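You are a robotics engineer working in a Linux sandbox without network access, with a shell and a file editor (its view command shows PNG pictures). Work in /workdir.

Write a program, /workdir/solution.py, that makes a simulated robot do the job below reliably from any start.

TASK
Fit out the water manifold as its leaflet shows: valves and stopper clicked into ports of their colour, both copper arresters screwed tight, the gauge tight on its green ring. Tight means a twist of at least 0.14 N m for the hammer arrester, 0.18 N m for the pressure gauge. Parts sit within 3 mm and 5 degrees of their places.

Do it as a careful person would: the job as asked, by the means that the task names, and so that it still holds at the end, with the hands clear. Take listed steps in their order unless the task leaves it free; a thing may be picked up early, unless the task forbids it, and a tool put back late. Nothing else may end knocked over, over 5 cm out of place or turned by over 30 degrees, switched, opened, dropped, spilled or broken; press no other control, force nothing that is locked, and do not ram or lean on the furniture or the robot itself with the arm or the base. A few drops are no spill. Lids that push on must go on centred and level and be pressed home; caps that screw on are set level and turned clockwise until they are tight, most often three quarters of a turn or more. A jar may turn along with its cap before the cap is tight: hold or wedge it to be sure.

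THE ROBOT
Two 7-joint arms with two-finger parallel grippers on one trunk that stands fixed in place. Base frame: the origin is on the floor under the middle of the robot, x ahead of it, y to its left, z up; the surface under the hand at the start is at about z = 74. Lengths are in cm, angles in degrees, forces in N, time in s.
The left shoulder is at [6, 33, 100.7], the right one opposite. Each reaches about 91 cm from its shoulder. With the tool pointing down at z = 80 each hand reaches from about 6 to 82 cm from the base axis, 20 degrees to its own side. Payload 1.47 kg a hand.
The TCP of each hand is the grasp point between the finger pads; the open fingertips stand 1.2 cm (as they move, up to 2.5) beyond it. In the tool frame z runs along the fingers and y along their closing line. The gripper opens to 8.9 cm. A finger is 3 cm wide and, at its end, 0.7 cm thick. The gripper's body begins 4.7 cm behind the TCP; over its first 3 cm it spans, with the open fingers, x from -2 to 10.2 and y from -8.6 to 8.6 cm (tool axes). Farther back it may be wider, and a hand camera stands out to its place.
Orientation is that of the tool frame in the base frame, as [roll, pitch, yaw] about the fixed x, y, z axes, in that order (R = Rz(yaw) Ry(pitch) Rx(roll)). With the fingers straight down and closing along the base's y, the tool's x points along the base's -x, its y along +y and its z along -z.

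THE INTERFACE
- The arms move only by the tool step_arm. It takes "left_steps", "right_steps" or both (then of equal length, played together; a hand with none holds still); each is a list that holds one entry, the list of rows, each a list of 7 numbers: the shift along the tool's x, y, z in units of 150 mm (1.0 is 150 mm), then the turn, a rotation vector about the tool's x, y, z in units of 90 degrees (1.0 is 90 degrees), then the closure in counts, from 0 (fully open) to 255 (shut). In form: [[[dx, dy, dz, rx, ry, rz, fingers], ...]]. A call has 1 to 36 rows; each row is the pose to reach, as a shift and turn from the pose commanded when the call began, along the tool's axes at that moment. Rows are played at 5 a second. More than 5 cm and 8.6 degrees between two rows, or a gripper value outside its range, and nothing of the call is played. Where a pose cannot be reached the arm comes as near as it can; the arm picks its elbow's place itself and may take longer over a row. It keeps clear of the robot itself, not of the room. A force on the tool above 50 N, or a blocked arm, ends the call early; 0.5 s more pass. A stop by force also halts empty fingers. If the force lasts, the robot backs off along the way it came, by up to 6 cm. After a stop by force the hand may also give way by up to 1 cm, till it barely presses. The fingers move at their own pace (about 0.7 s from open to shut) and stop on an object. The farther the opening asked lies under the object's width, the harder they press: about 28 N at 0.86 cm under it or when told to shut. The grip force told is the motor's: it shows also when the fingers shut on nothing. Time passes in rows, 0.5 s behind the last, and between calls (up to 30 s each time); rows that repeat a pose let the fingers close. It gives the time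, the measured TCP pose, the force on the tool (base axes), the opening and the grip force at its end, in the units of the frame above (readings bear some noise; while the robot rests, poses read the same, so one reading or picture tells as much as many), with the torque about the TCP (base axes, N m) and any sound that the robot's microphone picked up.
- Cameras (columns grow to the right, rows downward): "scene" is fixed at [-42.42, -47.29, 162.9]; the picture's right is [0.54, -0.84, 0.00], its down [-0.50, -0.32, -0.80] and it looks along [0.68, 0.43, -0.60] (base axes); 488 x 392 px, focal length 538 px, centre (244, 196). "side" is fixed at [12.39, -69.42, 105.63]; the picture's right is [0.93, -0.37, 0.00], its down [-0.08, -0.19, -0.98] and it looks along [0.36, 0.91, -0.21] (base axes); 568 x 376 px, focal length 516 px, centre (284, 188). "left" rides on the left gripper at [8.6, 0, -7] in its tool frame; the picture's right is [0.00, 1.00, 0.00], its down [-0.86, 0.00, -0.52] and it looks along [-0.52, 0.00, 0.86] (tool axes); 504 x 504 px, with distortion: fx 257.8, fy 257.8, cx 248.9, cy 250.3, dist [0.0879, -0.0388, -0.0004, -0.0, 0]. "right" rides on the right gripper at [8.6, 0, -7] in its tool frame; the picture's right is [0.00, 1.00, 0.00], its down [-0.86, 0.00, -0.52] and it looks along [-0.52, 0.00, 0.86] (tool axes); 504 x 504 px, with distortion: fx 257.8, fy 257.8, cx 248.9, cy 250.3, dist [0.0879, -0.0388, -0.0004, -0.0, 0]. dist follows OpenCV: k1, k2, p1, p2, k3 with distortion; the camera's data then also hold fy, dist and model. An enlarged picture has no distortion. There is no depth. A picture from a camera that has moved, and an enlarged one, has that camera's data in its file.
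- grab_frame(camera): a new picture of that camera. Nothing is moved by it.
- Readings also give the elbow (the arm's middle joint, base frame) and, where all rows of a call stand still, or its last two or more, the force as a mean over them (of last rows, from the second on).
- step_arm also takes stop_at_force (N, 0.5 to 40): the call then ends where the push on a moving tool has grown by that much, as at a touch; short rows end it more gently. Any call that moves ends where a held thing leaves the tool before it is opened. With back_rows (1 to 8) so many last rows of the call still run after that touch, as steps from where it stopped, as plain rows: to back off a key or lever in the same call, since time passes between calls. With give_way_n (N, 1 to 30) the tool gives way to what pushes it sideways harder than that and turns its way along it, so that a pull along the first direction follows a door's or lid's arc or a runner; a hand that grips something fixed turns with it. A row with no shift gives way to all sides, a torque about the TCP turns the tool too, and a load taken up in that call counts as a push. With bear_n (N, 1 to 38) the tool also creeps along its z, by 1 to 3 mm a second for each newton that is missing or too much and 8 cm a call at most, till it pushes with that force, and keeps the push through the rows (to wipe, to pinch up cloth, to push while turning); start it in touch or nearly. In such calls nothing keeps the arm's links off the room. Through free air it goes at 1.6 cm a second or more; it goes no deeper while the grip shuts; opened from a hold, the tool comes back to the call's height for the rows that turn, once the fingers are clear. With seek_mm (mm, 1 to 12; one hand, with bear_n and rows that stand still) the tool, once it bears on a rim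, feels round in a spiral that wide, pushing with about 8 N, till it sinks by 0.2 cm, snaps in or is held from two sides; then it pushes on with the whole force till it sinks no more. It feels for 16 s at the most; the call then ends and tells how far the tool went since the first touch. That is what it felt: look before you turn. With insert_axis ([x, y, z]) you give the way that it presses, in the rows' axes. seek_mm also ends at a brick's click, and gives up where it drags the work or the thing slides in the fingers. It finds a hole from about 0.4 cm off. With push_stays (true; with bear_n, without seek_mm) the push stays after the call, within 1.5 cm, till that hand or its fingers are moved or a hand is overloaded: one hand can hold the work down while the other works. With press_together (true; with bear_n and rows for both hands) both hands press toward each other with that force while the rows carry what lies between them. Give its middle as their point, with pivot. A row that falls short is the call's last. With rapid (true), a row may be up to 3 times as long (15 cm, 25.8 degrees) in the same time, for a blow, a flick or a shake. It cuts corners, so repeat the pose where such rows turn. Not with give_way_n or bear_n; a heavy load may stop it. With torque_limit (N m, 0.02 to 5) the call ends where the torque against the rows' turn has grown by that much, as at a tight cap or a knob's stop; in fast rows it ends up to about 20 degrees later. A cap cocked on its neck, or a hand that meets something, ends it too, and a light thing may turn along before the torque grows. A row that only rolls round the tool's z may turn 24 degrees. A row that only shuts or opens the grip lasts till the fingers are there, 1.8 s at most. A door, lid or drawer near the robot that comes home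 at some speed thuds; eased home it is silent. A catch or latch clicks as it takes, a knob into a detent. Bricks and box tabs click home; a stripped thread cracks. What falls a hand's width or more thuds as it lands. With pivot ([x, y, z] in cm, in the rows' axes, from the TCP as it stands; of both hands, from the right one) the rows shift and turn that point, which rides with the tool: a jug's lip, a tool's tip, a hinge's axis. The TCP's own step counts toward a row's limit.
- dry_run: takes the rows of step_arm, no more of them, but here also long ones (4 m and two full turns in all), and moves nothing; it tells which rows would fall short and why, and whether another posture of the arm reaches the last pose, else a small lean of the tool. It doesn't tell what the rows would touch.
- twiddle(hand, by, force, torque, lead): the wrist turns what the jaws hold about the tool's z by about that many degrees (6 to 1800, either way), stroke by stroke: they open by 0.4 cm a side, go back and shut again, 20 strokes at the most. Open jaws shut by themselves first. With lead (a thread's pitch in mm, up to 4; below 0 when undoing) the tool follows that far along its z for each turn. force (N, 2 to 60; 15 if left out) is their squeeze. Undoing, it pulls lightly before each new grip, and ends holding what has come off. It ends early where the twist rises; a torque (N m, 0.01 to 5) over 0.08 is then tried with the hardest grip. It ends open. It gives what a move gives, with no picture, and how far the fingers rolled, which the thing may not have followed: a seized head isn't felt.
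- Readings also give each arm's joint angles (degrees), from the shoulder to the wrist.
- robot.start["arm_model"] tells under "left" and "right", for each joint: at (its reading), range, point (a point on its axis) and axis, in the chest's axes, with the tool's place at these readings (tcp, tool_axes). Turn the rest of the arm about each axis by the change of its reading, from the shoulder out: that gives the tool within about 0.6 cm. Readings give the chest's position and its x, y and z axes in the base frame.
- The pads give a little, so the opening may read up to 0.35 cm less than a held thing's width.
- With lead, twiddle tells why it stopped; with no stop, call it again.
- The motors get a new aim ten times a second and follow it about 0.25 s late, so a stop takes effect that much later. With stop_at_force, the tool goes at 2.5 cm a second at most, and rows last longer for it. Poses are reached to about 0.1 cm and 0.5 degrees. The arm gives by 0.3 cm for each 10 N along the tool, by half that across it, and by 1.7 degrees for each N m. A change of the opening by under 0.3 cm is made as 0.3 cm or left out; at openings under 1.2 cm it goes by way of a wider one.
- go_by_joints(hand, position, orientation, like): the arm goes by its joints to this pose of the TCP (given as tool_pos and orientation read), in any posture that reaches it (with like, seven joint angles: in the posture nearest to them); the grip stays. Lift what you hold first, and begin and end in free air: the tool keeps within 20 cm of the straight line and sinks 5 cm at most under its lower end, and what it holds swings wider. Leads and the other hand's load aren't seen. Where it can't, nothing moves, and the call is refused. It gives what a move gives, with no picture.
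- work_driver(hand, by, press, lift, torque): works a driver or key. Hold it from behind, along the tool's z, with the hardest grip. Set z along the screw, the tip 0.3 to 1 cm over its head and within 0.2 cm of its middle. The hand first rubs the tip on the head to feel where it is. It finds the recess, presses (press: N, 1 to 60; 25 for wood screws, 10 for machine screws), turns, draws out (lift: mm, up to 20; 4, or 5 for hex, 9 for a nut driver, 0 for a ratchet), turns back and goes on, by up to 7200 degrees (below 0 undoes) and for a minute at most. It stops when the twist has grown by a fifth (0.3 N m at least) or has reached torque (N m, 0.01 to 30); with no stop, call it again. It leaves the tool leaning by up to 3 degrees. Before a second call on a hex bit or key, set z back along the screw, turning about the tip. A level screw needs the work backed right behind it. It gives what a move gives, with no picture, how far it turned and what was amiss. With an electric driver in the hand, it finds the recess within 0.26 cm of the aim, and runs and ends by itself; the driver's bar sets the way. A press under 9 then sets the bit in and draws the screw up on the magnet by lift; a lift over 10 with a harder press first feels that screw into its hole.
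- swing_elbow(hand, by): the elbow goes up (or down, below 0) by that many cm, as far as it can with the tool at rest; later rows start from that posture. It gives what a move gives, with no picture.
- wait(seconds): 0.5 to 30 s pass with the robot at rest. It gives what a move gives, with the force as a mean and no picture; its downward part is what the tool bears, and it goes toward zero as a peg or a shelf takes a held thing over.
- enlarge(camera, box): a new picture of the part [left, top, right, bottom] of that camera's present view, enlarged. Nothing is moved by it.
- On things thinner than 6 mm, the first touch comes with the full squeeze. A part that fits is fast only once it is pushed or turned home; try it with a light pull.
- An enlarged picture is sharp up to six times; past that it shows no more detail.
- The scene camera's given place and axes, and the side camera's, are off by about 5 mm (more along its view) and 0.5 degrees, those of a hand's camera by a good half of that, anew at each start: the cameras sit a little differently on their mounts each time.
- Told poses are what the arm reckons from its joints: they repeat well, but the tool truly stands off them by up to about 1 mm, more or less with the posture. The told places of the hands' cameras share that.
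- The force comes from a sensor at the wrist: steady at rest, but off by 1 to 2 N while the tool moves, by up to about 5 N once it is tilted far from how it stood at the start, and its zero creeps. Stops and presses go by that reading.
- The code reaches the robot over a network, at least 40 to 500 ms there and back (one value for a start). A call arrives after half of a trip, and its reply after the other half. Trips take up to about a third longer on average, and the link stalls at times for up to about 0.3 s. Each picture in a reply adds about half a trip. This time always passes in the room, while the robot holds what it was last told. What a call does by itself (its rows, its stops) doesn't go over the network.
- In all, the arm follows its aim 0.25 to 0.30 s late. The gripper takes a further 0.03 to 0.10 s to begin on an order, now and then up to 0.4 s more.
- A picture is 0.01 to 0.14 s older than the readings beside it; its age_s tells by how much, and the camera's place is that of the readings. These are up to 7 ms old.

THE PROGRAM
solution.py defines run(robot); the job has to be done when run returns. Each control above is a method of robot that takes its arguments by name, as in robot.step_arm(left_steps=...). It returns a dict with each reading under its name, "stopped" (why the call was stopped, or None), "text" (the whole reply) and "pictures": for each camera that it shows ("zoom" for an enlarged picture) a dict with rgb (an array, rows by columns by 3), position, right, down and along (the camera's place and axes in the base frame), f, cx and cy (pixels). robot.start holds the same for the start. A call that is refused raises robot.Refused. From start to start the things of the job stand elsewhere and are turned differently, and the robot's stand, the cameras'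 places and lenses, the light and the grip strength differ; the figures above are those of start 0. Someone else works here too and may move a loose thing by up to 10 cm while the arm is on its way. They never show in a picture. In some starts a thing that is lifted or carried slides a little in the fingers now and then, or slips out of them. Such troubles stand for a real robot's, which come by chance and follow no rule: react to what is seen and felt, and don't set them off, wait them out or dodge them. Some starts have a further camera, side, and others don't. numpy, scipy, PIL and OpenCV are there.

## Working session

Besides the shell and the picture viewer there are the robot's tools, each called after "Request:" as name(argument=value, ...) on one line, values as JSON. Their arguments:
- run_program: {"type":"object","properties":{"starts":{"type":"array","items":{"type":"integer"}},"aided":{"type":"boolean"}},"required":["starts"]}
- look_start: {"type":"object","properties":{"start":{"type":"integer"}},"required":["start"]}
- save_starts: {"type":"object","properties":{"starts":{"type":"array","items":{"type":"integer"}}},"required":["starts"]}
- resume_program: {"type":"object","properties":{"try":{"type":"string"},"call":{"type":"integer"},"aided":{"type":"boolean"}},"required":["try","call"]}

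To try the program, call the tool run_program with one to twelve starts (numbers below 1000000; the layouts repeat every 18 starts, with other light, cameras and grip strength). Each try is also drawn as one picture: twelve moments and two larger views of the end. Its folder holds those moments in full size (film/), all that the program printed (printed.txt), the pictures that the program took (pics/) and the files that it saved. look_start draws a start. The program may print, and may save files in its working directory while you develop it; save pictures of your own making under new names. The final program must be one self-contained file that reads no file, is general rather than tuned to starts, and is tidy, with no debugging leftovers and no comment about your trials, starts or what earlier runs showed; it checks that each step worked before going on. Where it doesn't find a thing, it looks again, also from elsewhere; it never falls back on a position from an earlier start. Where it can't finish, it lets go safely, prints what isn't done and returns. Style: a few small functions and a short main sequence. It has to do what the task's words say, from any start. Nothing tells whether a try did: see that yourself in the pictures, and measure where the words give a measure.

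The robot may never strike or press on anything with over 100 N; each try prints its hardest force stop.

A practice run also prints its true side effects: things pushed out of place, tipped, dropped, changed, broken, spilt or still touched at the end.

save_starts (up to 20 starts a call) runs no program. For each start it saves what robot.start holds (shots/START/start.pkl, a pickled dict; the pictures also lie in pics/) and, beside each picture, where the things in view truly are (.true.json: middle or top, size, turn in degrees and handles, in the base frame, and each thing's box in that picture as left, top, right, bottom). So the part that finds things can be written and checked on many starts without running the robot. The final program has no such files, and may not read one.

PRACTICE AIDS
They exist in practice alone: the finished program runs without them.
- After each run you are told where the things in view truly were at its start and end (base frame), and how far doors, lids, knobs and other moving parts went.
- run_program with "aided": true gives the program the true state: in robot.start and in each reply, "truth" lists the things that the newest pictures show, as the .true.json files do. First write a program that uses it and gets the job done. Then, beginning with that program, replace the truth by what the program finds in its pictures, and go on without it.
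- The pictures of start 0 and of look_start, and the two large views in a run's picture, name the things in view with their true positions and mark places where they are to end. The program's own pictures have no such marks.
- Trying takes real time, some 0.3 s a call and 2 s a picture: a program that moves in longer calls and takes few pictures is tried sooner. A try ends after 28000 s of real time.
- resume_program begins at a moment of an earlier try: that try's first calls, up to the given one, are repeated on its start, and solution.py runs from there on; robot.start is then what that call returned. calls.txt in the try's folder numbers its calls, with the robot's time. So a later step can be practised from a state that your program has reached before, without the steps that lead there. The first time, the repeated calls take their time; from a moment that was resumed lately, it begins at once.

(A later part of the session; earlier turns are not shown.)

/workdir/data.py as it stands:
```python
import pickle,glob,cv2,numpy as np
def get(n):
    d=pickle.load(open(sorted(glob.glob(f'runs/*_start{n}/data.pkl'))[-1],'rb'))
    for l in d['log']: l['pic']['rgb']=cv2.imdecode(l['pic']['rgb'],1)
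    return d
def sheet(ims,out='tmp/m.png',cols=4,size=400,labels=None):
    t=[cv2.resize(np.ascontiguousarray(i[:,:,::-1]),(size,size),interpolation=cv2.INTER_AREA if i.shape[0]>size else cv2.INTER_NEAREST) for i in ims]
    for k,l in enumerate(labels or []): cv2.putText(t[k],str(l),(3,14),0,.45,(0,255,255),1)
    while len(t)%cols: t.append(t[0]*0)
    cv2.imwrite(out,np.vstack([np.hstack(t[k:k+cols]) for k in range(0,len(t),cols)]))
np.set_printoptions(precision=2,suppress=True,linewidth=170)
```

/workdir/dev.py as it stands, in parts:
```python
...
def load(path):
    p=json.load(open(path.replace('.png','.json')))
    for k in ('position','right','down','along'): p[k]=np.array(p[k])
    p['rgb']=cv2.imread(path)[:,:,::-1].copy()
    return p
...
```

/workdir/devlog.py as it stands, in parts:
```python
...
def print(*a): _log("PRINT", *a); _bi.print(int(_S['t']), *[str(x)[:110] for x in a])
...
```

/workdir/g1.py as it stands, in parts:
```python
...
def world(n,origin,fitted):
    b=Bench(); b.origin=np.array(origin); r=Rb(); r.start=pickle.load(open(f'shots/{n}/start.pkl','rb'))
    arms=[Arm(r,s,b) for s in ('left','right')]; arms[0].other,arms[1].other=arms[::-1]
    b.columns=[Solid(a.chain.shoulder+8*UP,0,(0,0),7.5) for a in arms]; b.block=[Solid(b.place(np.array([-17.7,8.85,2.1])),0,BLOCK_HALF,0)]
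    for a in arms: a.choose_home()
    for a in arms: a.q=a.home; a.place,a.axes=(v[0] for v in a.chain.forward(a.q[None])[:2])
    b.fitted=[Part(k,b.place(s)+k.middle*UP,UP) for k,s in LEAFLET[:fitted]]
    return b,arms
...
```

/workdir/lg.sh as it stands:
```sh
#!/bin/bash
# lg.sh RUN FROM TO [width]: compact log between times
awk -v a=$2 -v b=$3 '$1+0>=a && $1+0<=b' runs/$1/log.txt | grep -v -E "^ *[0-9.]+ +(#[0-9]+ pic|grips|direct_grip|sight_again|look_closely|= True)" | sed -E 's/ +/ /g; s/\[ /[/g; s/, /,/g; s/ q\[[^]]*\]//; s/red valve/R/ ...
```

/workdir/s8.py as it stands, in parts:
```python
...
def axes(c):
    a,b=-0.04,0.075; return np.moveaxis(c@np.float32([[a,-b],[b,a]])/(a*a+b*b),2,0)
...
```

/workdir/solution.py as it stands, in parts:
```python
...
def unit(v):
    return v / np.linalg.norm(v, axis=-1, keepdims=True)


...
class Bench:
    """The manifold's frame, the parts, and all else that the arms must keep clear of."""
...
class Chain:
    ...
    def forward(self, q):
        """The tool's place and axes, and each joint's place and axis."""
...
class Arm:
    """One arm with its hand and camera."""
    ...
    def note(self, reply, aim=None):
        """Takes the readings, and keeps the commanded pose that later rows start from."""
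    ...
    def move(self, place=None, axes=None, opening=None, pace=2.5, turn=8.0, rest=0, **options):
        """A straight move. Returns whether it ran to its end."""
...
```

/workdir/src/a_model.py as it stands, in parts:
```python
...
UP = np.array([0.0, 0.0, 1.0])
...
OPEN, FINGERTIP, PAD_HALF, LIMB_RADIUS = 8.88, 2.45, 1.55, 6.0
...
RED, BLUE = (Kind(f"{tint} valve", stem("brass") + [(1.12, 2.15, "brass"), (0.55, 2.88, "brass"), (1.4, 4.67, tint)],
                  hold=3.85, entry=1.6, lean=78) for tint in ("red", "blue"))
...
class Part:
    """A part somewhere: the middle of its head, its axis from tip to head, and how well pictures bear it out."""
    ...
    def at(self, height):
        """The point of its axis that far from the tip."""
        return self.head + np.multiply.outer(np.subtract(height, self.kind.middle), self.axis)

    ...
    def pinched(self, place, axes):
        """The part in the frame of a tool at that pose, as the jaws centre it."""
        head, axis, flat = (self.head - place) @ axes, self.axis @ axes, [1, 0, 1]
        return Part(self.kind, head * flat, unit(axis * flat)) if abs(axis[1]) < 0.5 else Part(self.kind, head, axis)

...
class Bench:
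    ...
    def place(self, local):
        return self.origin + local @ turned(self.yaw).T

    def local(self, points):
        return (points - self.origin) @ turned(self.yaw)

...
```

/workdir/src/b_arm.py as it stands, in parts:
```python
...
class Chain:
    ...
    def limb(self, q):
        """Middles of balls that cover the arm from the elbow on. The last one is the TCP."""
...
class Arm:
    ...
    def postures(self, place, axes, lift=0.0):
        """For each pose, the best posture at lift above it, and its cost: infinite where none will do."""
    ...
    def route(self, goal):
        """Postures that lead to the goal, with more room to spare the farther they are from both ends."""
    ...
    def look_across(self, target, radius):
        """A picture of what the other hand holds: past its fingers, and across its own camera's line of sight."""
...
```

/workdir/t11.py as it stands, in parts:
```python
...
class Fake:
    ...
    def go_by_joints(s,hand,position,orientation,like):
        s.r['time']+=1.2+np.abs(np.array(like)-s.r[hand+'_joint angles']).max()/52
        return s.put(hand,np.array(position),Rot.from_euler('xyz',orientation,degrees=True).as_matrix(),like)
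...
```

```bash
cd /workdir; ./lg.sh 027_start54 209 226 200; echo; ./lg.sh 027_start54 461 490 200; echo; ./lg.sh 027_start48 564 597 200; echo; ./lg.sh 027_start48 713 745 200; grep -h "= origin" runs/027_start{48,49,54}/log.txt | cut -c1-80
```

```text
 209.4 #121 go_b l [-17.64 25.63 17.02] [179.8,0.0,119.8] w8.88 dq1 
 209.4 prior score [0.73] [array([0.74]),array([0.71])]
 209.4 prior score [0.76] [array([0.76]),array([0.77])]
 209.4 = <R [-15.38 32.09 1.54] [-0.67 -0.71 0.21] 0.76 err[0.05 0.08 -0.11] tilt78/78> (2.0s)
 209.4 = [18]<left c19 [-14.32 33.02 3.06] yaw-43 tilt-30 w4.7/6.1> (0.2s)
 209.4 = <left c88 [-15.94 31.49 3.23] yaw47 tilt50 w2.8/4.2> (0.0s)
 209.4 pick <left c88 [-15.94 31.49 3.23] yaw47 tilt50 w2.8/4.2> <R [-15.38 32.09 1.54] [-0.67 -0.71 0.21] 0.76 err[0.05 0.08 -0.11] tilt78/78>
 212.8 #123 step l [-17.63 25.62 17.03] [179.8,0.0,120.2] w4.23 F[-0.1,-0.4,0.1] T0.0 
 215.2 #124 go_b l [-7.69 24.06 14.46] [146.0,-6.4,74.3] w4.23 dq1 
 217.1 #125 go_b l [-15.89 31.49 13.75] [179.7,-50.1,47.0] w4.23 dq3 
 217.1 prior score [0.75] [array([0.75])]
 217.1 prior score [0.8] [array([0.8])]
 217.1 fit <R [-15.34 32.2 1.36] [-0.67 -0.71 0.23] 0.80 err[0.09 0.18 -0.31] tilt77/78>
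 223.6 #127 step l [-15.93 31.48 3.84] [179.7,-50.1,47.1] w4.2 F[0.0,0.2,0.3] T0.0 saf6 
 223.6 PRINT R,attempt 1: the fingers met something at the R
 225.2 #128 step l [-16. 31.57 14.26] [-180.0,-50.0,46.8] w4.2 F[-0.2,0.0,0.4] T0.0 
 225.2 seated <R [3.4 8.15 7.78] [0. 0. 1.] 1.00 err[-0.04 -5.18 -0.11] tilt0/0> 0.90

 461.4 #261 go_b l [-17.56 25.64 17.05] [179.8,0.1,119.8] w8.88 dq2 
 461.4 prior score [0.64] [array([0.6]),array([0.69])]
 461.4 prior score [0.72] [array([0.69]),array([0.76])]
 461.4 = <R [-15.37 32.1 1.55] [-0.66 -0.72 0.21] 0.72 err[0.05 0.1 -0.08] tilt78/78> (1.8s)
 461.4 = [18]<left c19 [-14.32 33.05 3.09] yaw-43 tilt-30 w4.7/6.1> (0.2s)
 461.4 = <left c208 [-15.93 31.49 3.24] yaw47 tilt50 w2.8/4.2> (0.0s)
 461.4 pick <left c208 [-15.93 31.49 3.24] yaw47 tilt50 w2.8/4.2> <R [-15.37 32.1 1.55] [-0.66 -0.72 0.21] 0.72 err[0.05 0.1 -0.08] tilt78/78>
 464.5 #263 step l [-17.56 25.63 17.05] [179.8,0.1,120.2] w4.17 F[0.1,-0.3,0.1] T0.01 
 467.0 #264 go_b l [-7.54 24.2 14.57] [145.7,-6.0,74.6] w4.17 dq1 
 468.8 #265 go_b l [-15.92 31.45 13.76] [179.8,-50.0,47.4] w4.17 dq4 
 472.2 #266 step l [-15.78 31.33 13.93] [179.7,-50.3,47.0] w4.17 F[-0.1,-0.1,0.5] T0.01 saf6 row 1 (left hand): the arm was blocked (forearm on something outside) 
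 472.2 PRINT !! 266 step_arm stopped in row 1 (left hand): the arm was blocked (forearm on something outside); the commanded pose is now the measured one None
 472.2 PRINT R,attempt 3: the fingers met something at the R
 473.3 #267 step l [-15.74 31.08 16.61] [179.7,-50.4,46.8] w4.17 F[-0.4,0.0,-0.2] T-0.03 row 3 (left hand): the arm was blocked (forearm on something outside) 
 473.3 PRINT !! 267 step_arm stopped in row 3 (left hand): the arm was blocked (forearm on something outside); the commanded pose is now the measured one None
 473.3 seated <R [3.4 -2.25 7.78] [0. 0. 1.] 1.00 err[-0.04 -10.38 -0.11] tilt0/0> 0.90
 475.2 #268 go_b l [-7.24 20.09 14.05] [160.0,-42.6,28.9] w4.17 dq4 
 477.0 #269 go_b l [-6.39 3.51 18.72] [179.8,-29.9,-30.0] w4.17 dq1 
 478.2 #270 step l [-6.35 3.51 18.77] [179.9,-29.8,-29.9] w8.88 F[-0.1,-0.2,0.1] T0.03 
 480.2 #272 go_b l [-0.36 -4.36 22.17] [-179.8,-0.1,-30.0] w8.88 dq2 
 480.2 fit <R [2.72 -2.1 6.16] [-0.11 0.15 0.98] 0.22 err[-0.55 -10.46 -1.69] tilt11/0>
 480.2 = False (0.5s)
 482.6 #274 go_b l [-15.54 25.16 17.03] [179.9,0.0,29.8] w8.88 dq0 
 485.3 #276 go_b l [-17.61 25.57 17.05] [179.8,0.1,120.1] w8.88 dq2 
 485.3 prior score [0.7] [array([0.68]),array([0.71])]
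 485.3 prior score [0.74] [array([0.7]),array([0.78])]
 485.3 = <R [-15.38 32.11 1.55] [-0.67 -0.71 0.21] 0.73 err[0.05 0.1 -0.1 ] tilt78/78> (1.6s)
 485.3 = [20]<left c19 [-14.32 33.04 3.07] yaw-43 tilt-30 w4.7/6.1> (0.2s)
 485.3 = <left c93 [-16.25 31.18 2.95] yaw47 tilt15 w2.8/4.2> (0.1s)
 485.3 pick <left c93 [-16.25 31.18 2.95] yaw47 tilt15 w2.8/4.2> <R [-15.38 32.11 1.55] [-0.67 -0.71 0.21] 0.73 err[0.05 0.1 -0.1 ] tilt78/78>
 488.3 #278 step l [-17.6 25.58 17.05] [179.9,0.1,120.0] w4.2 F[0.1,-0.3,0.2] T0.01 

 564.0 #308 go_b r [-7.05 -19.99 18.16] [179.9,0.0,150.0] w8.88 dq4 
 564.0 prior score [0.78] [array([0.74]),array([0.81])]
 564.0 prior score [0.8] [array([0.79]),array([0.82])]
 564.0 prior score [0.54] [array([0.6]),array([0.48])]
 564.0 prior score [0.55] [array([0.59]),array([0.5])]
 564.0 = <B [-8.53 -14.73 2.23] [-0.79 0.62 0.01] 0.75 err[-0.2 0.03 0. ] tilt89/90> (1.4s)
 564.0 = [93]<right c10 [-7.88 -16.24 3.86] yaw52 tilt0 w4.7/6.1> (0.4s)
 564.0 = <right c70 [-9.18 -14.22 3.9 ] yaw-38 tilt50 w2.8/3.6> (0.3s)
 564.0 pick <right c70 [-9.18 -14.22 3.9 ] yaw-38 tilt50 w2.8/3.6> <B [-8.53 -14.73 2.23] [-0.79 0.62 0.01] 0.75 err[-0.2 0.03 0. ] tilt89/90>
 567.5 #310 step r [-7.06 -20.02 18.18] [-179.9,-0.1,149.9] w3.65 F[0.5,0.0,-0.5] T-0.01 
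 573.4 #311 go_b r [-9.2 -14.19 14.39] [179.8,-50.0,-38.0] w3.65 dq2 
 573.4 prior score [0.71] [array([0.71])]
 573.4 prior score [0.82] [array([0.82])]
 573.4 fit <B [-8.31 -14.93 2.32] [-0.78 0.62 0.05] 0.81 err[0.01 -0.18 0.05] tilt87/90>
 578.9 #313 step r [-9.14 -14.24 3.93] [179.7,-50.0,-38.0] w3.65 F[-0.5,-3.1,-1.7] T0.33 saf6 
 580.0 #314 step r [-9.15 -14.24 3.95] [179.7,-49.9,-38.0] w2.83 F[-0.8,-3.3,-1.4] T0.33 
 581.6 #315 step r [-9.17 -14.23 5.89] [179.7,-49.9,-38.0] w2.83 F[-0.5,-3.1,-2.2] T0.33 saf12 
 583.1 #316 step r [-9.2 -14.22 14.37] [179.6,-49.9,-37.9] w2.83 F[-0.7,-3.0,-2.3] T0.33 
 583.1 insert right <B [-3.4 8.15 7.78] [0. 0. 1.] 1.00 err[0.02 -5.22 -0.07] tilt0/1>
 585.4 #317 go_b r [-6.05 0.16 20.07] [176.4,0.5,-31.5] w2.83 dq1 
 587.1 #318 go_b r [-1.95 7.32 19.57] [179.9,39.4,-30.2] w2.83 dq1 
 587.1 sight_held right
 589.9 #319 go_b l [-18.83 15.57 39.99] [-165.3,-31.9,-0.9] w8.88 dq38 topped (left hand): the arm was blocked (forearm on something outside) 
 589.9 PRINT !! 319 go_by_joints stopped (left hand): the arm was blocked (forearm on something outside); the commanded pose is now the measured one None
 591.5 #320 go_b l [-20.04 23.36 44.01] [-179.9,0.1,0.0] w8.88 dq0 
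 596.5 #321 step r [-2.02 7.33 10.15] [180.0,39.4,-30.2] w2.83 F[0.2,1.4,0.8] T0.17 saf4 STOP 

 713.7 #385 go_b r [-30.19 -12.24 17.34] [180.0,0.2,-30.1] w8.88 dq3 
 713.7 prior score [0.71] [array([0.74]),array([0.68])]
 713.7 prior score [0.8] [array([0.79]),array([0.81])]
 713.7 prior score [0.82] [array([0.9]),array([0.74])]
 713.7 prior score [0.87] [array([0.92]),array([0.82])]
 713.7 = <B [-23.06 -10.65 1.26] [-0.43 -0.9 0.02] 0.75 err[0.25 -0.29 -0.07] tilt89/90> (1.8s)
 713.7 = [92]<right c10 [-23.03 -10.58 2.9 ] yaw65 tilt-5 w2.8/4.2> (0.3s)
 713.7 = <right c60 [-23.22 -10.98 3.07] yaw65 tilt35 w2.8/4.2> (0.5s)
 713.7 pick <right c60 [-23.22 -10.98 3.07] yaw65 tilt35 w2.8/4.2> <B [-23.06 -10.65 1.26] [-0.43 -0.9 0.02] 0.75 err[0.25 -0.29 -0.07] tilt89/90>
 717.8 #387 step r [-30.15 -12.21 17.36] [179.9,0.2,-30.0] w4.25 F[0.0,-0.6,-0.7] T-0.01 
 721.0 #388 go_b r [-23.23 -10.99 13.59] [-179.8,-35.1,64.6] w4.2 dq11 
 721.0 prior score [0.83] [array([0.83])]
 721.0 prior score [0.84] [array([0.84])]
 721.0 fit <B [-23.22 -10.41 1.29] [-0.41 -0.91 0.05] 0.84 err[0.07 -0.04 -0.09] tilt87/90>
 726.5 #390 step r [-23.24 -10.93 3.07] [179.8,-34.9,64.8] w4.2 F[0.3,-0.3,-0.8] T0.02 saf6 
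 727.6 #391 step r [-23.21 -10.96 3.06] [179.8,-34.9,64.7] w2.64 F[0.8,-0.2,-0.7] T0.05 
 729.2 #392 step r [-23.22 -10.98 5.07] [179.8,-34.9,64.7] w2.64 F[0.3,-0.3,-1.1] T0.04 saf12 
 730.7 #393 step r [-23.22 -10.98 13.54] [179.7,-34.9,64.8] w2.64 F[0.4,-0.1,-1.3] T0.03 
 730.7 insert right <B [-3.4 -2.25 7.78] [0. 0. 1.] 1.00 err[0. -5.22 -0.07] tilt0/0>
 734.4 #394 go_b r [-2.46 -3.88 19.25] [-179.9,53.7,-59.8] w2.64 dq1 
 734.4 sight_held right
 737.1 #395 go_b l [-5.6 4.7 51.95] [-149.9,-61.9,-86.7] w8.88 dq33 topped (left hand): the arm was blocked (forearm on something outside) 
 737.1 PRINT !! 395 go_by_joints stopped (left hand): the arm was blocked (forearm on something outside); the commanded pose is now the measured one None
 739.5 #396 go_b l [-20.05 23.36 44.01] [179.8,-0.1,0.1] w8.88 dq0 
 744.6 #397 step r [-2.61 -3.68 9.65] [-179.8,53.9,-59.6] w2.64 F[-1.1,3.3,1.4] T0.1 saf4 STOP 
  48.2  = origin [46.01  9.63 74.  ] -0.07408067918246426 [array([ 0.19, -0.19, 
  51.8  = origin [46.08 14.68 73.99] 0.05936395814934018 [array([-0.25, -0.05,  
  48.3  = origin [50.96  9.67 73.96] -0.005474613748358362 [array([ 0.32,  0.28,
```

```bash
cd /workdir; ls runs/027_start48/film runs/027_start54/film; ls shots; python - <<'E'
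import json,glob
for f in sorted(glob.glob('shots/*/pics/*.true.json')):
    t=json.load(open(f))
    items=t if isinstance(t,list) else t.get('things',t)
    for x in items:
        if 'window' in x['name'] or 'wall' in x['name'] and 'mailer' not in x['name']:
            print(f[6:26],{k:v for k,v in x.items() if k!='box'})
E
```

```text
runs/027_start48/film:
00_0s.png
01_36s.png
02_85s.png
03_135s.png
04_201s.png
05_283s.png
06_443s.png
07_614s.png
08_765s.png
09_897s.png
10_1111s.png
11_1256s.png

runs/027_start54/film:
00_0s.png
01_48s.png
02_86s.png
03_145s.png
04_207s.png
05_344s.png
06_473s.png
07_692s.png
08_812s.png
09_1001s.png
10_1172s.png
11_1408s.png
0
1
10
11
12
13
14
15
16
17
2
3
30
31
32
33
34
4
40
45
5
6
7
8
9
```

Request:
save_starts(starts=[48,49,50,51,54,70])

```text
shots/48: start.pkl, pics/000_scene.true.json, pics/000_right.true.json, pics/000_left.true.json, pics/000_side.true.json
shots/49: start.pkl, pics/000_scene.true.json, pics/000_right.true.json, pics/000_left.true.json, pics/000_side.true.json
shots/50: start.pkl, pics/000_scene.true.json, pics/000_right.true.json, pics/000_left.true.json, pics/000_side.true.json
shots/51: start.pkl, pics/000_scene.true.json, pics/000_right.true.json, pics/000_left.true.json, pics/000_side.true.json
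shots/54: start.pkl, pics/000_scene.true.json, pics/000_right.true.json, pics/000_left.true.json, pics/000_side.true.json
shots/70: start.pkl, pics/000_scene.true.json, pics/000_right.true.json, pics/000_left.true.json, pics/000_side.true.json
```

```bash
cd /workdir; python - <<'E'
from PIL import Image
fs=['runs/027_start54/film/06_473s.png','runs/027_start48/film/00_0s.png','shots/48/pics/000_side.png','shots/54/pics/000_side.png']
ims=[Image.open(f).convert('RGB') for f in fs]
print([i.size for i in ims])
W=Image.new('RGB',(1500,1100))
for k,i in enumerate(ims):
    s=min(750/i.width,550/i.height); W.paste(i.resize((int(i.width*s),int(i.height*s)),Image.LANCZOS),(750*(k%2),550*(k//2)))
W.save('tmp/m.png')
E
```

```text
[(640, 400), (640, 400), (568, 376), (568, 376)]
```

View /workdir/tmp/m.png

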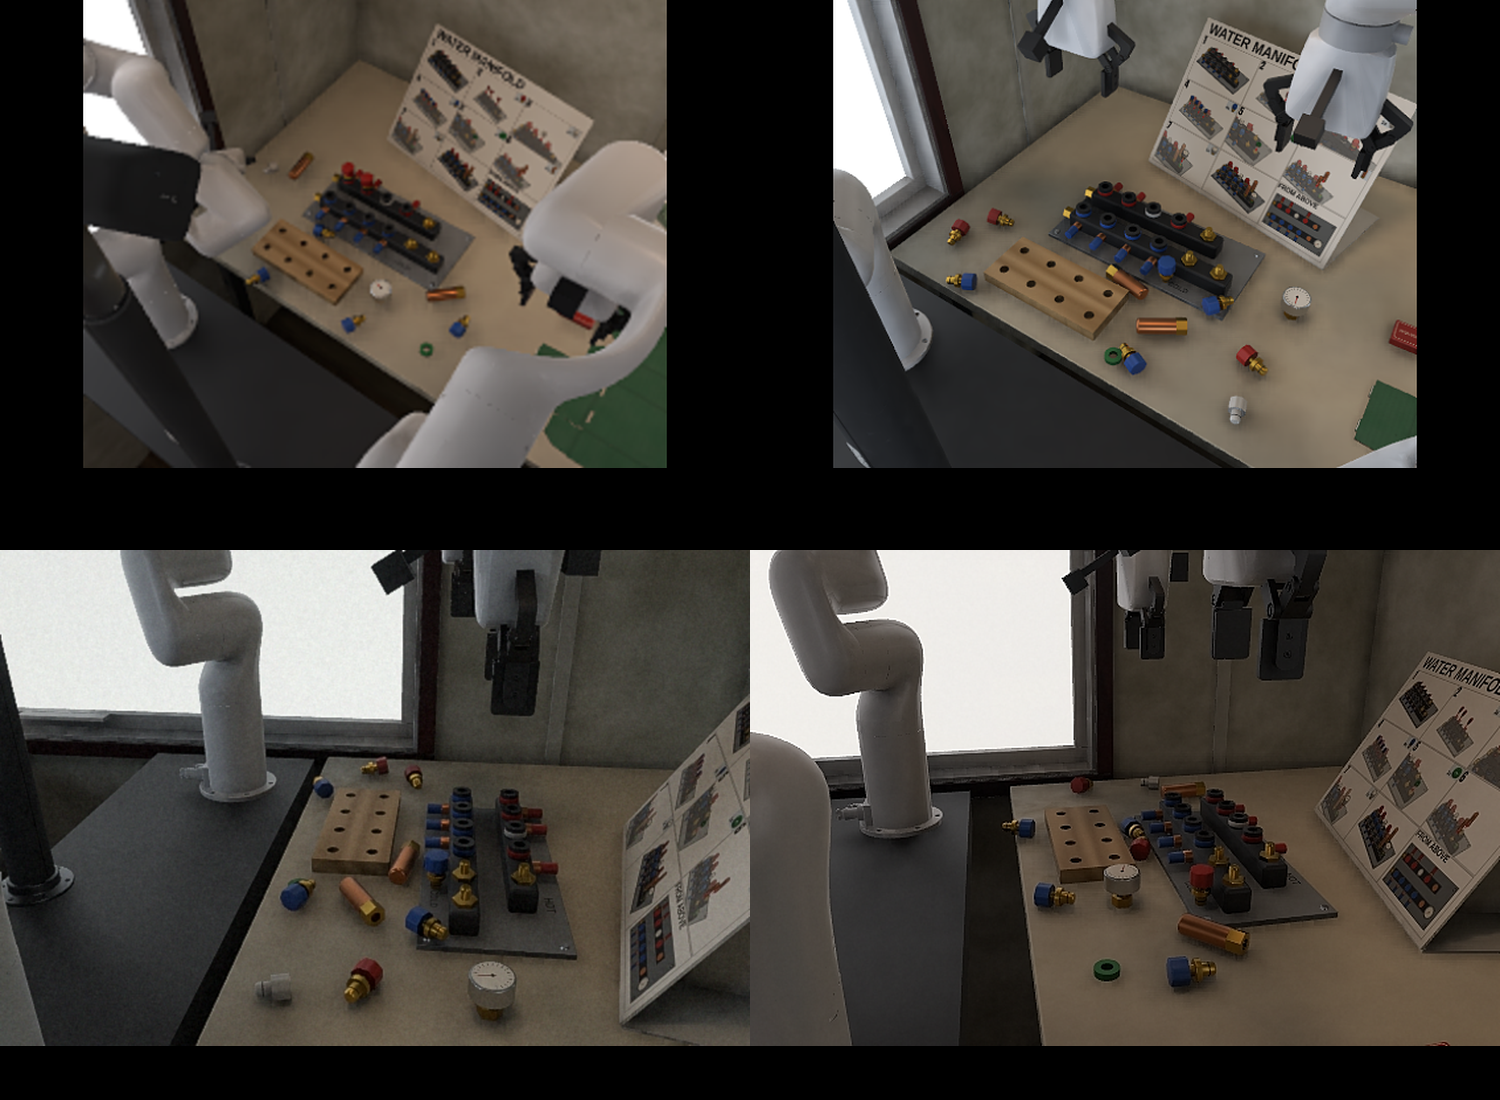

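```bash
cd /workdir; python - <<'E'
from PIL import Image, ImageDraw
import numpy as np, pickle
W=Image.new('RGB',(1500,1200))
def crop(f,box,pos,s):
    i=Image.open(f).convert('RGB').crop(box); a=(np.asarray(i)/255.)**0.6*255; i=Image.fromarray(a.astype('uint8')).resize((i.width*s,i.height*s),Image.BICUBIC)
    d=ImageDraw.Draw(i)
    for x in range((box[0]//10+1)*10,box[2],10): d.line([((x-box[0]+.5)*s,0),((x-box[0]+.5)*s,8)],fill='yellow'); d.text(((x-box[0])*s,8),str(x),fill='yellow')
    for y in range((box[1]//10+1)*10,box[3],10): d.line([(0,(y-box[1]+.5)*s),(8,(y-box[1]+.5)*s)],fill='cyan'); d.text((8,(y-box[1])*s),str(y),fill='cyan')
    W.paste(i,pos)
print(Image.open('shots/48/pics/000_scene.png').size)
crop('shots/48/pics/000_scene.png',(0,0,180,240),(0,0),4)
crop('shots/48/pics/000_side.png',(220,0,400,240),(750,0),4)
W.crop((0,0,1500,960)).save('tmp/m.png')
E
```

```text
(488, 392)
```

View /workdir/tmp/m.png

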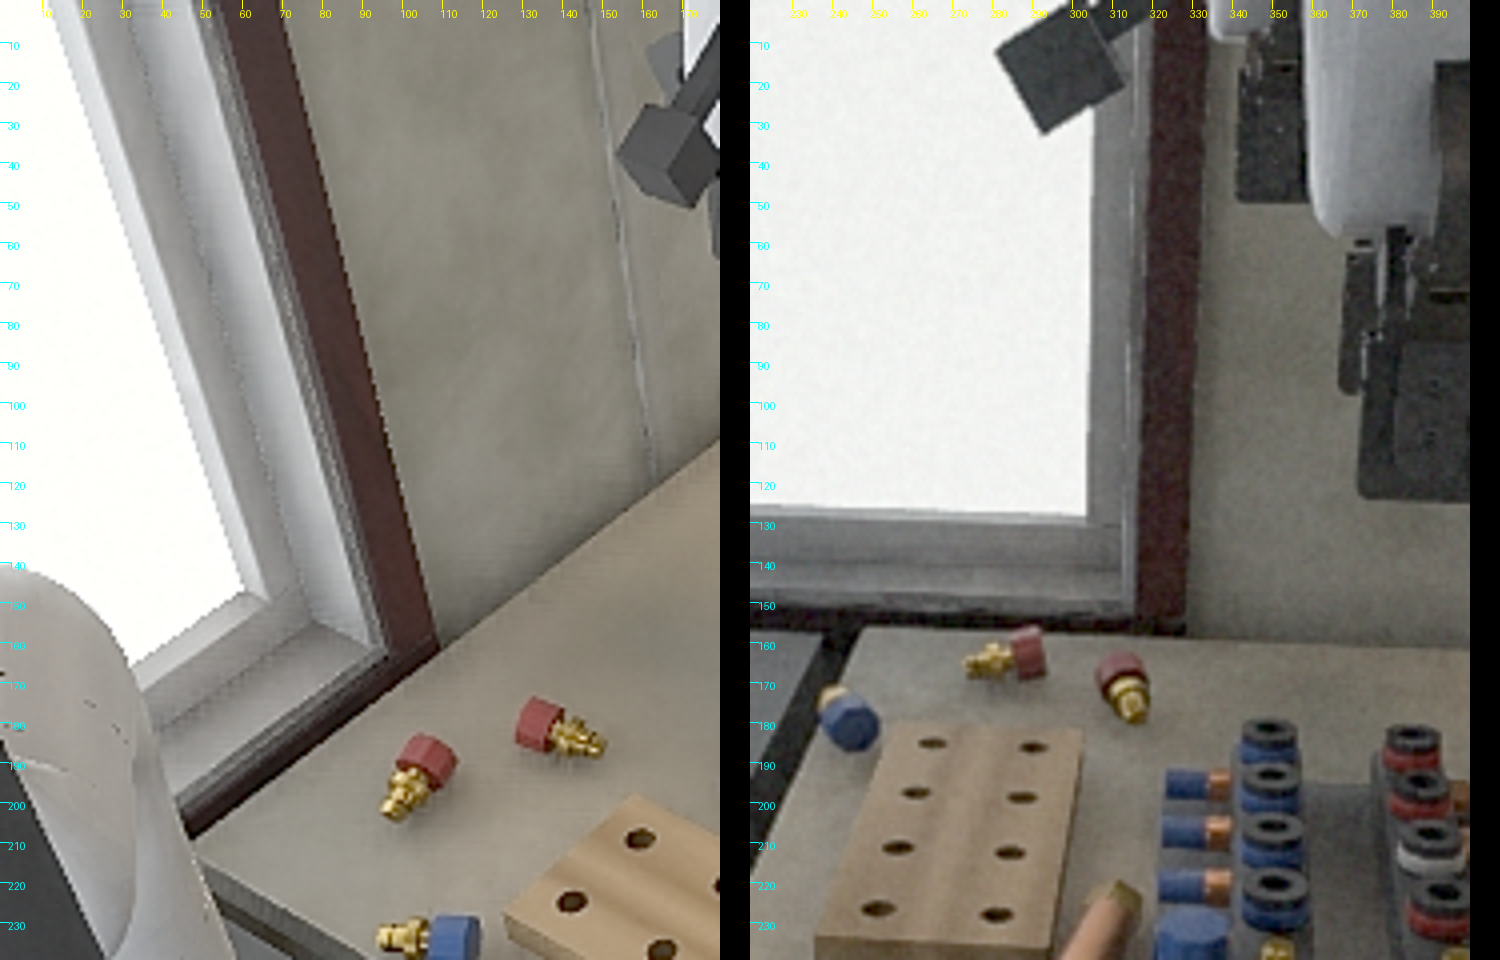

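```bash
cd /workdir; cat rl.py | head -40; python - <<'E'
import numpy as np, pickle
np.set_printoptions(precision=2,suppress=True)
s=pickle.load(open('shots/48/start.pkl','rb'))
def ray(c,u,v):
    p=s['pictures'][c]; return np.array(p['position']), np.array(p['along'])+np.array(p['right'])*(u-p['cx'])/p['f']+np.array(p['down'])*(v-p['cy'])/p['f']
def vert(a,b):
    (o1,d1),(o2,d2)=a,b; t=np.linalg.solve(np.c_[d1[:2],-d2[:2]],(o2-o1)[:2]); return o1+t[0]*d1,o2+t[1]*d2
print('outer',vert(ray('scene',70,0),ray('side',333,10)),vert(ray('scene',108.5,160),ray('side',328,157)))
print('inner',vert(ray('scene',55,0),ray('side',319,10)),vert(ray('scene',96,162),ray('side',316,153)))
print('glass',vert(ray('scene',12,0),ray('side',305,30)),vert(ray('scene',60,147),ray('side',303,128)))
for c,u,v in(('scene',47,210),('scene',110,161),('scene',179,109),('side',247,156),('side',399,161)):
    o,d=ray(c,u,v); print(c,o+d*(74-o[2])/d[2])
print(s['arm_model']['left'], s['chest position'])
E
```

```text
"""loader for real runs"""
from data import *
import re,json,os,sys,time
exec(''.join(open(f).read() for f in sorted(glob.glob('src/[a-z]_*.py'))))
if os.environ.get('PATCH'): exec(open(os.environ['PATCH']).read())
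nums=lambda s:np.array([float(x) for x in re.findall(r'-?\d+\.?\d*(?:e-?\d+)?',s)])
class Run:
    def __init__(s,name):
        s.name=name; s.lines=open(f'runs/{name}/log.txt').read().split('\n')
        s.F=sorted(glob.glob(f'runs/{name}/pics/*_zoom.png'),key=lambda f:int(re.findall(r'(\d+)_zoom',f)[0]))
        o=nums([l for l in s.lines if '= origin' in l][0].split('origin')[1]); s.b=Bench(); s.b.origin=o[:3]; s.b.yaw=o[3]; s.err=dict(left=o[4:10],right=o[10:16])
        s.side={int(m[1]):m[2] for l in s.lines if (m:=re.search(r'pic(\d+) (left|right)',l))}
        k0=[i for i,l in enumerate(s.lines) if 'measure' in l][0]; k1=[i for i,l in enumerate(s.lines) if '= origin' in l][0]
        cal=s.pics(k0,k1); s.col={}
        for h in ('left','right'): s.col[h]=bench_colour([View(s.pic(n),np.zeros(2),s.err[h]) for n in cal if s.side[n]==h],s.b)
    def pics(s,a,b): return [int(m[1]) for l in s.lines[a:b] if (m:=re.search(r'pic(\d+) (left|right)',l))]
    def pic(s,n):
        d=json.load(open(s.F[n-1][:-3]+'json')); d['rgb']=cv2.imread(s.F[n-1])[:,:,::-1].copy(); return d
    def view(s,n): return View(s.pic(n),s.col[s.side[n]],s.err[s.side[n]])
    def calls(s,pat):
        """(line, pictures, result line) of each logged call matching pat"""
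        out=[]; ind=lambda l:len(l[7:])-len(l[7:].lstrip())
        for i,l in enumerate(s.lines):
            if re.search(pat,l):
                j=i+1
                while j<len(s.lines) and ind(s.lines[j])>ind(l): j+=1
                out.append((l,s.pics(i,j),s.lines[j] if j<len(s.lines) else ''))
        return out
def draw(v,parts,col=(255,0,255)):
    im=v.rgb.copy()
    for p in parts:
        p.kind.outlines=p.kind.outlines or outlines(p.kind); pts,runs,ew=p.kind.outlines[:3]
        t=unit(v.eye-p.head); sd=unit(np.cross(p.axis,t)+1e-9); fr=np.stack([np.cross(sd,p.axis),sd,p.axis],-1); a=int(round(np.degrees(np.arccos(np.clip(p.axis@t,-1,1)))/5))
        for x,y in v.pixels(pts@fr.T+p.head)[ew[a]>0]: cv2.circle(im,(int(x),int(y)),2,col,-1)
    return im
outer (array([ 37.7 ,  49.76, 111.97]), array([ 37.7 ,  49.76, 107.86])) (array([37.88, 50.72, 73.33]), array([37.88, 50.72, 73.16]))
inner (array([ 34.66,  49.85, 112.99]), array([ 34.66,  49.85, 107.82])) (array([34.85, 51.42, 74.52]), array([34.85, 51.42, 73.82]))
glass (array([ 31.18,  57.41, 112.46]), array([ 31.18,  57.41, 102.52])) (array([31.07, 57.82, 78.68]), array([31.07, 57.82, 78.1 ]))
scene [18.29 49.11 74.  ]
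scene [37.31 49.47 74.  ]
scene [63.05 49.48 74.  ]
side [18.15 47.16 74.  ]
side [54.87 47.82 74.  ]
{'at': [37.59, -21.5, -15.33, 121.19, -5.66, 79.63, -155.7], 'range': [[-175.0, 175.0], [-116.0, 118.0], [-175.0, 175.0], [-3.0, 181.0], [-175.0, 175.0], [-95.0, 178.0], [-175.0, 175.0]], 'point': [[6.0, 33.0, 0.0], [6.0, 33.0, 0.0], [-2.51, 39.55, 27.26], [2.07, 37.78, 29.12], [34.35, 24.04, 30.56], [34.35, 24.04, 30.56], [41.29, 20.91, 20.86]], 'axis': [[0.0, 0.0, -1.0], [0.61, 0.7924, 0.0], [0.2905, -0.2236, -0.9304], [0.3933, 0.9143, -0.0969], [-0.8966, 0.4048, 0.1795], [0.4115, 0.9114, 0.0001], [-0.0005, 0.0001, 1.0]], 'slides': [False, False, False, False, False, False, False], 'tcp': [41.29, 20.91, 5.88], 'tool_axes': [[-1.0, 0.0, -0.0005], [0.0, 1.0, -0.0001], [0.0005, -0.0001, -1.0]]} [0.01, 0.01, 100.68]
```

```bash
cd /workdir; cat g1.py | head -30; sed -n '/^def sight_again/,$p' src/d_parts.py; grep -E "#(317|318|319|394|395) " runs/027_start48/log.txt | cut -c1-120; grep -h "HELD" runs/027_start48/log.txt | sed -n '1,3p' | cut -c1-250
```

```text
from rl import *
class Rb: pass
def world(n,origin,fitted):
    b=Bench(); b.origin=np.array(origin); r=Rb(); r.start=pickle.load(open(f'shots/{n}/start.pkl','rb'))
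    arms=[Arm(r,s,b) for s in ('left','right')]; arms[0].other,arms[1].other=arms[::-1]
    b.columns=[Solid(a.chain.shoulder+8*UP,0,(0,0),7.5) for a in arms]; b.block=[Solid(b.place(np.array([-17.7,8.85,2.1])),0,BLOCK_HALF,0)]
    for a in arms: a.choose_home()
    for a in arms: a.q=a.home; a.place,a.axes=(v[0] for v in a.chain.forward(a.q[None])[:2])
    b.fitted=[Part(k,b.place(s)+k.middle*UP,UP) for k,s in LEAFLET[:fitted]]
    return b,arms
O={30:[46,9.7,74.],31:[46,14.6,74.],32:[46,14.6,74.],33:[61,9.7,74.],34:[71,9.6,74.],40:[46,14.6,74.],45:[51,9.65,74.]}
C=[(30,2,RED,[14.35,1.2,1.34],[-.43,.9,.04]),(31,0,RED,[.01,8.6,2.31],[-.14,-.98,.14]),(31,1,RED,[-.28,4.27,2.18],[-.11,.99,0]),(33,0,RED,[.08,15.38,2.06],[.3,.96,0]),(33,2,RED,[-.44,36.97,1.35],[-.95,-.3,0]),
(40,6,BLUE,[.14,.33,2.11],[.14,-.99,0]),(40,6,BLUE,[.14,10.33,2.2],[.14,-.99,0]),(45,2,RED,[.39,10.82,1.7],[0,0,-1]),(45,6,BLUE,[.39,8.3,1.7],[0,0,-1]),(32,0,RED,[11.3,34.5,1.4],[.7,.7,0]),(30,4,BLUE,[-9.9,6.7,2.3],[0,.8,.6]),(34,3,STOPPER,[.2,10,2.02],[.1,1,0]),(34,9,ARRESTER,[.3,5,2.05],[.05,1,0]),(34,8,RING,[.3,5,1.2],[0,0,1]),(33,3,STOPPER,[-8.6,0,1.8],[-.99,-.13,0])]
def W(w): return f"{w.arm.side[0]} c{w.cost:.0f} y{bearing(w.axes[:,0]):.0f} t{np.degrees(np.arcsin(w.axes[2,0])):.0f} o{w.opening-w.width:.1f} w{w.width:.1f} room{w.arm.bench.hand_gap(w.place,w.axes,w.opening,p):.2f}"
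if __name__=='__main__':
  for n,k,kind,h,a in C:
    b,arms=world(n,O[n],k); p=Part(kind,b.place(np.array(h)),unit(np.array(a,float))); b.loose=[p]; s=''
    for f in (0,2,4):
        b.failures=[Way(0,None,p.head,np.eye(3),0,0,None)]*f; t0=time.time(); ws=grips(arms,p)
        if ws:
            try: rt=len(ws[0].arm.route(ws[0].posture))
            except Trouble: rt='NO ROUTE'
            s=f'f{f} n{len(ws)} {W(ws[0])} route {rt}'; break
    print(n,k,kind.name[:4],h,f'{time.time()-t0:.1f}s',s or 'NONE')
def sight_again(arm, part):
    """Whether one more picture shows the part where it is thought to be."""
    strayed = lambda heads, axes: 0.6 * np.maximum(np.linalg.norm(np.hstack([heads - part.head, 2 * (axes - part.axis)]), axis=1) - 0.3, 0)
    view = arm.picture(part.at(part.kind.length / 2), 5.5)
    return best_fit(part.kind, np.r_[part.head, part.axis][None], [view], strayed).score > HINT


def sight_held(arm):
    """Measures how the part sits between the fingers, with the cameras of both hands."""
    held, jaws = arm.held.moved(arm.place, arm.axes), arm.axes[:, 1]
    swings = Rotation.from_rotvec(np.outer([0, 0, 0, 0, 0, 15, -15, 35, -35, 60, -60], jaws), degrees=True)
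    shifts = np.zeros((len(swings), 3))
    shifts[1:5] = np.array([[0.6, 0, 0], [-0.6, 0, 0], [0, 0, 0.6], [0, 0, -0.6]]) @ arm.axes.T

    def strayed(heads, axes):
        sideways = np.abs((heads - held.head) @ jaws) + 2 * np.abs((axes - held.axis) @ jaws)
        return 0.15 * sideways + 0.03 * np.linalg.norm(heads - held.head, axis=1) + 0.1 * np.linalg.norm(axes - held.axis, axis=1)

    frame = held.at(held.kind.length / 2), 2.5 + held.kind.length / 2
    views = [arm.other.look_across(*frame), arm.picture(*frame)]
    seen = best_fit(held.kind, np.hstack([held.head + shifts, swings.apply(held.axis)]), views, strayed)
    if seen.score > max(match(held.kind, held.head[None], held.axis[None], views, 0.1)[0] + 0.09, 0.35):
        arm.held = seen.pinched(arm.place, arm.axes)
 585.4    #317 go_b r [-6.05  0.16 20.07] [176.4, 0.5, -31.5] w2.83 dq1   
 587.1    #318 go_b r [-1.95  7.32 19.57] [179.9, 39.4, -30.2] w2.83 dq1   
 589.9     #319 go_b l [-18.83  15.57  39.99] [-165.3, -31.9, -0.9] w8.88 dq38  topped (left hand): the arm was blocked 
 734.4    #394 go_b r [-2.46 -3.88 19.25] [-179.9, 53.7, -59.8] w2.64 dq1   
 737.1     #395 go_b l [-5.6   4.7  51.95] [-149.9, -61.9, -86.7] w8.88 dq33  topped (left hand): the arm was blocked (f
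 151.6    HELD prior <red valve [ 3.41 13.37 18.77] [-0.  0.  1.] 1.00 err[-0.07  0.09  0.13] tilt0/0> seen <red valve [ 3.41 13.37 18.77] [-0.  0.  1.] 1.00 err[-0.07  0.09  0.13] tilt0/0>
 258.2    HELD prior <red valve [ 3.4   8.2  18.76] [0. 0. 1.] 1.00 err[0.01 0.12 0.02] tilt0/2> seen <red valve [ 3.4   8.2  18.76] [0. 0. 1.] 1.00 err[0.01 0.12 0.02] tilt0/2>
 323.8    HELD prior <red valve [ 3.36 -2.35 18.75] [-0. -0.  1.] 1.00 err[-0.03 -0.13  0.  ] tilt0/2> seen <red valve [ 3.43 -2.39 18.97] [ 0.01 -0.01  1.  ] 1.00 err[ 0.02 -0.16  0.23] tilt1/2>
```

```bash
cd /workdir; cat > h1.py <<'E'
from g1 import *
np.set_printoptions(precision=1,suppress=True,linewidth=200)
for tcp,ori,seat,fitted,stop,sori in (([-1.95,7.32,19.57],[179.9,39.4,-30.2],[-3.4,8.15],5,[-18.83,15.57,39.99],[-165.3,-31.9,-0.9]),([-2.46,-3.88,19.25],[-179.9,53.7,-59.8],[-3.4,-2.25],7,[-5.6,4.7,51.95],[-149.9,-61.9,-86.7])):
    b,arms=world(48,[46.01,9.63,74.],fitted); l,r=arms
    r.place=b.place(np.array(tcp)); r.axes=Rotation.from_euler('xyz',ori,degrees=True).as_matrix(); r.q=r.postures(r.place[None],r.axes[None])[0][0]; r.width=2.8
    held=Part(BLUE,b.place(np.array(seat+[18.78])),UP); r.held=held.pinched(r.place,r.axes); l.width=OPEN
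    def vf(q,cost,target,radius):
        best=np.argmin(cost+np.abs(q-l.q).max(1)); g=q[best]; print('home',l.q,'goal',g,'right',r.q); rt=l.route(g); print(rt)
        for a,c in zip([l.q]+rt,rt):
            for t in np.linspace(0,1,6):
                qq=a+(c-a)*t; lb=l.chain.limb(qq[None])[0]; print(qq,'tcp',b.local(lb[-1]),'maxy',lb[:,1].max(),lb[lb[:,1].argmax()],'maxz',lb[:,2].max(),'minx',lb[:,0].min())
        return None,None
    l.view_from=vf; l.look_across(held.at(2.3),4.8)
    print('stop',stop)
E
python h1.py
```

```text
home [  0.  -46.7   0.  118.4   0.  108.2   0. ] goal [   6.9 -104.6   35.   161.8   21.1   61.8   18.5] right [39.3 44.7  0.  63.  36.4 88.8 63.2]
[array([   6.9, -104.6,   35. ,  161.8,   21.1,   61.8,   18.5])]
[  0.  -46.7   0.  118.4   0.  108.2   0. ] tcp [-20.   23.4  44. ] maxy 37.00939885704734 [ 18.4  37.  142.7] maxz 142.97999935260032 minx -15.30514281815232
[  1.4 -58.3   7.  127.1   4.2  98.9   3.7] tcp [-20.7  18.   43.3] maxy 34.884564921866136 [-16.   34.9 120.7] maxz 141.7632492473114 minx -18.90301998727685
[  2.7 -69.9  14.  135.8   8.5  89.6   7.4] tcp [-21.6  13.5  42.2] maxy 34.90534821864018 [-19.5  34.9 116. ] maxz 139.03625746264828 minx -21.46686138487901
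[  4.1 -81.5  21.  144.5  12.7  80.4  11.1] tcp [-22.   10.2  40.8] maxy 35.08576938142358 [-22.9  35.1 105. ] maxz 135.0960572892983 minx -22.88952510334481
[  5.5 -93.1  28.  153.2  16.9  71.1  14.8] tcp [-21.7   8.4  39.6] maxy 35.803152703700974 [-23.1  35.8  99.1] maxz 130.46093018109954 minx -23.71790315178262
[   6.9 -104.6   35.   161.8   21.1   61.8   18.5] tcp [-20.6   8.2  39.3] maxy 36.39004610890019 [-22.1  36.4  93.3] maxz 125.73832005352828 minx -23.670827908026844
stop [-18.83, 15.57, 39.99]
home [  0.  -46.7   0.  118.4   0.  108.2   0. ] goal [ 10.1 -84.3   0.  164.7  48.5  62.1 -58.5] right [ 26.8  18.3   0.  110.6  58.7  70.4  55.4]
[array([ 10.1, -84.3,   0. , 164.7,  48.5,  62.1, -58.5])]
[  0.  -46.7   0.  118.4   0.  108.2   0. ] tcp [-20.   23.4  44. ] maxy 37.00939885704734 [ 18.4  37.  142.7] maxz 142.97999935260032 minx -15.30514281815232
[  2.  -54.2   0.  127.7   9.7  99.  -11.7] tcp [-19.6  18.3  42.1] maxy 36.97869343115479 [  5.3  37.  135.3] maxz 140.53608236503496 minx -17.739922920745315
[  4.1 -61.7   0.  137.   19.4  89.8 -23.4] tcp [-19.4  13.7  40.9] maxy 36.97696107768585 [  3.4  37.  131.2] maxz 137.64339058670836 minx -19.730261708564413
[  6.1 -69.3   0.  146.2  29.1  80.6 -35.1] tcp [-19.4   9.9  40.2] maxy 37.70885405352789 [-19.2  37.7 116. ] maxz 134.23735850635686 minx -21.235907643640317
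[  8.1 -76.8   0.  155.5  38.8  71.4 -46.8] tcp [-19.3   7.2  39.8] maxy 38.84892125778623 [-20.8  38.8 112.5] maxz 130.27324856826814 minx -22.22794576153781
[ 10.1 -84.3   0.  164.7  48.5  62.1 -58.5] tcp [-18.9   5.7  39.3] maxy 40.02365250811233 [-21.8  40.  108.8] maxz 125.73832027216939 minx -22.689481617149653
stop [-5.6, 4.7, 51.95]
```

```bash
cd /workdir; cat src/[a-z]_*.py > solution.py; cat >> solution.py <<'E'

def run(robot):
    np.set_printoptions(precision=1,suppress=True,linewidth=200)
    bench = Bench(); arms = [Arm(robot, side, bench) for side in ("left", "right")]; arms[0].other, arms[1].other = arms[::-1]
    l, r = arms
    def go(arm, q):
        q=np.array(q,float); place, axes = (v[0] for v in arm.chain.forward(q[None])[:2])
        try:
            rep = robot.go_by_joints(hand=arm.side, position=place.tolist(), orientation=Rotation.from_matrix(axes).as_euler("xyz", degrees=True).tolist(), like=q.tolist())
            arm.note(rep,(place,axes)); print('go',arm.side,q,'->',arm.q,rep[arm.side+'_elbow'],arm.place,(rep['stopped'] or '')[:80]); return rep
        except robot.Refused as e: print('refused',q,e)
    # right camera toward the left arm
    def aim(arm, eye, target):
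        along=unit(np.array(target,float)-eye); right=unit(np.cross(along,UP)); down=np.cross(along,right)
        for s in (1,-1):
            axes=np.column_stack([s*right,s*down,along])@arm.eye_axes.T; place=eye-axes@arm.eye
            try:
                rep=robot.go_by_joints(hand=arm.side,position=place.tolist(),orientation=Rotation.from_matrix(axes).as_euler("xyz",degrees=True).tolist()); arm.note(rep); print('aimed',s,arm.q); return
            except robot.Refused as e: print('refused aim',e)
    home=[0,-46.7,0,118.4,0,108.2,0]
    go(l,home)
    aim(r,np.array([35,-28,122.]),[-10,35,115])
    robot.grab_frame(camera='right')
    if robot.start['left_tool_pos'] and True:
        for g in ([6.9,-104.6,35,161.8,21.1,61.8,18.5],[10.1,-84.3,0,164.7,48.5,62.1,-58.5]):
            go(l,g); robot.grab_frame(camera='right'); go(l,home)
        go(l,[10,-10,0,140,0,50,10]); go(l,[23,-6,0,156,46,0,0]); go(l,[36,-2,0,172,92,-50,-14]); robot.grab_frame(camera='right')
        for k in range(3):
            l.opening=OPEN; rep=None
            l.move(l.aim[0]-3.3*UP,pace=1,stop_at_force=6); print(l.place,l.q,l.stopped)
        robot.grab_frame(camera='right')
E
```

```text
(no output)
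```

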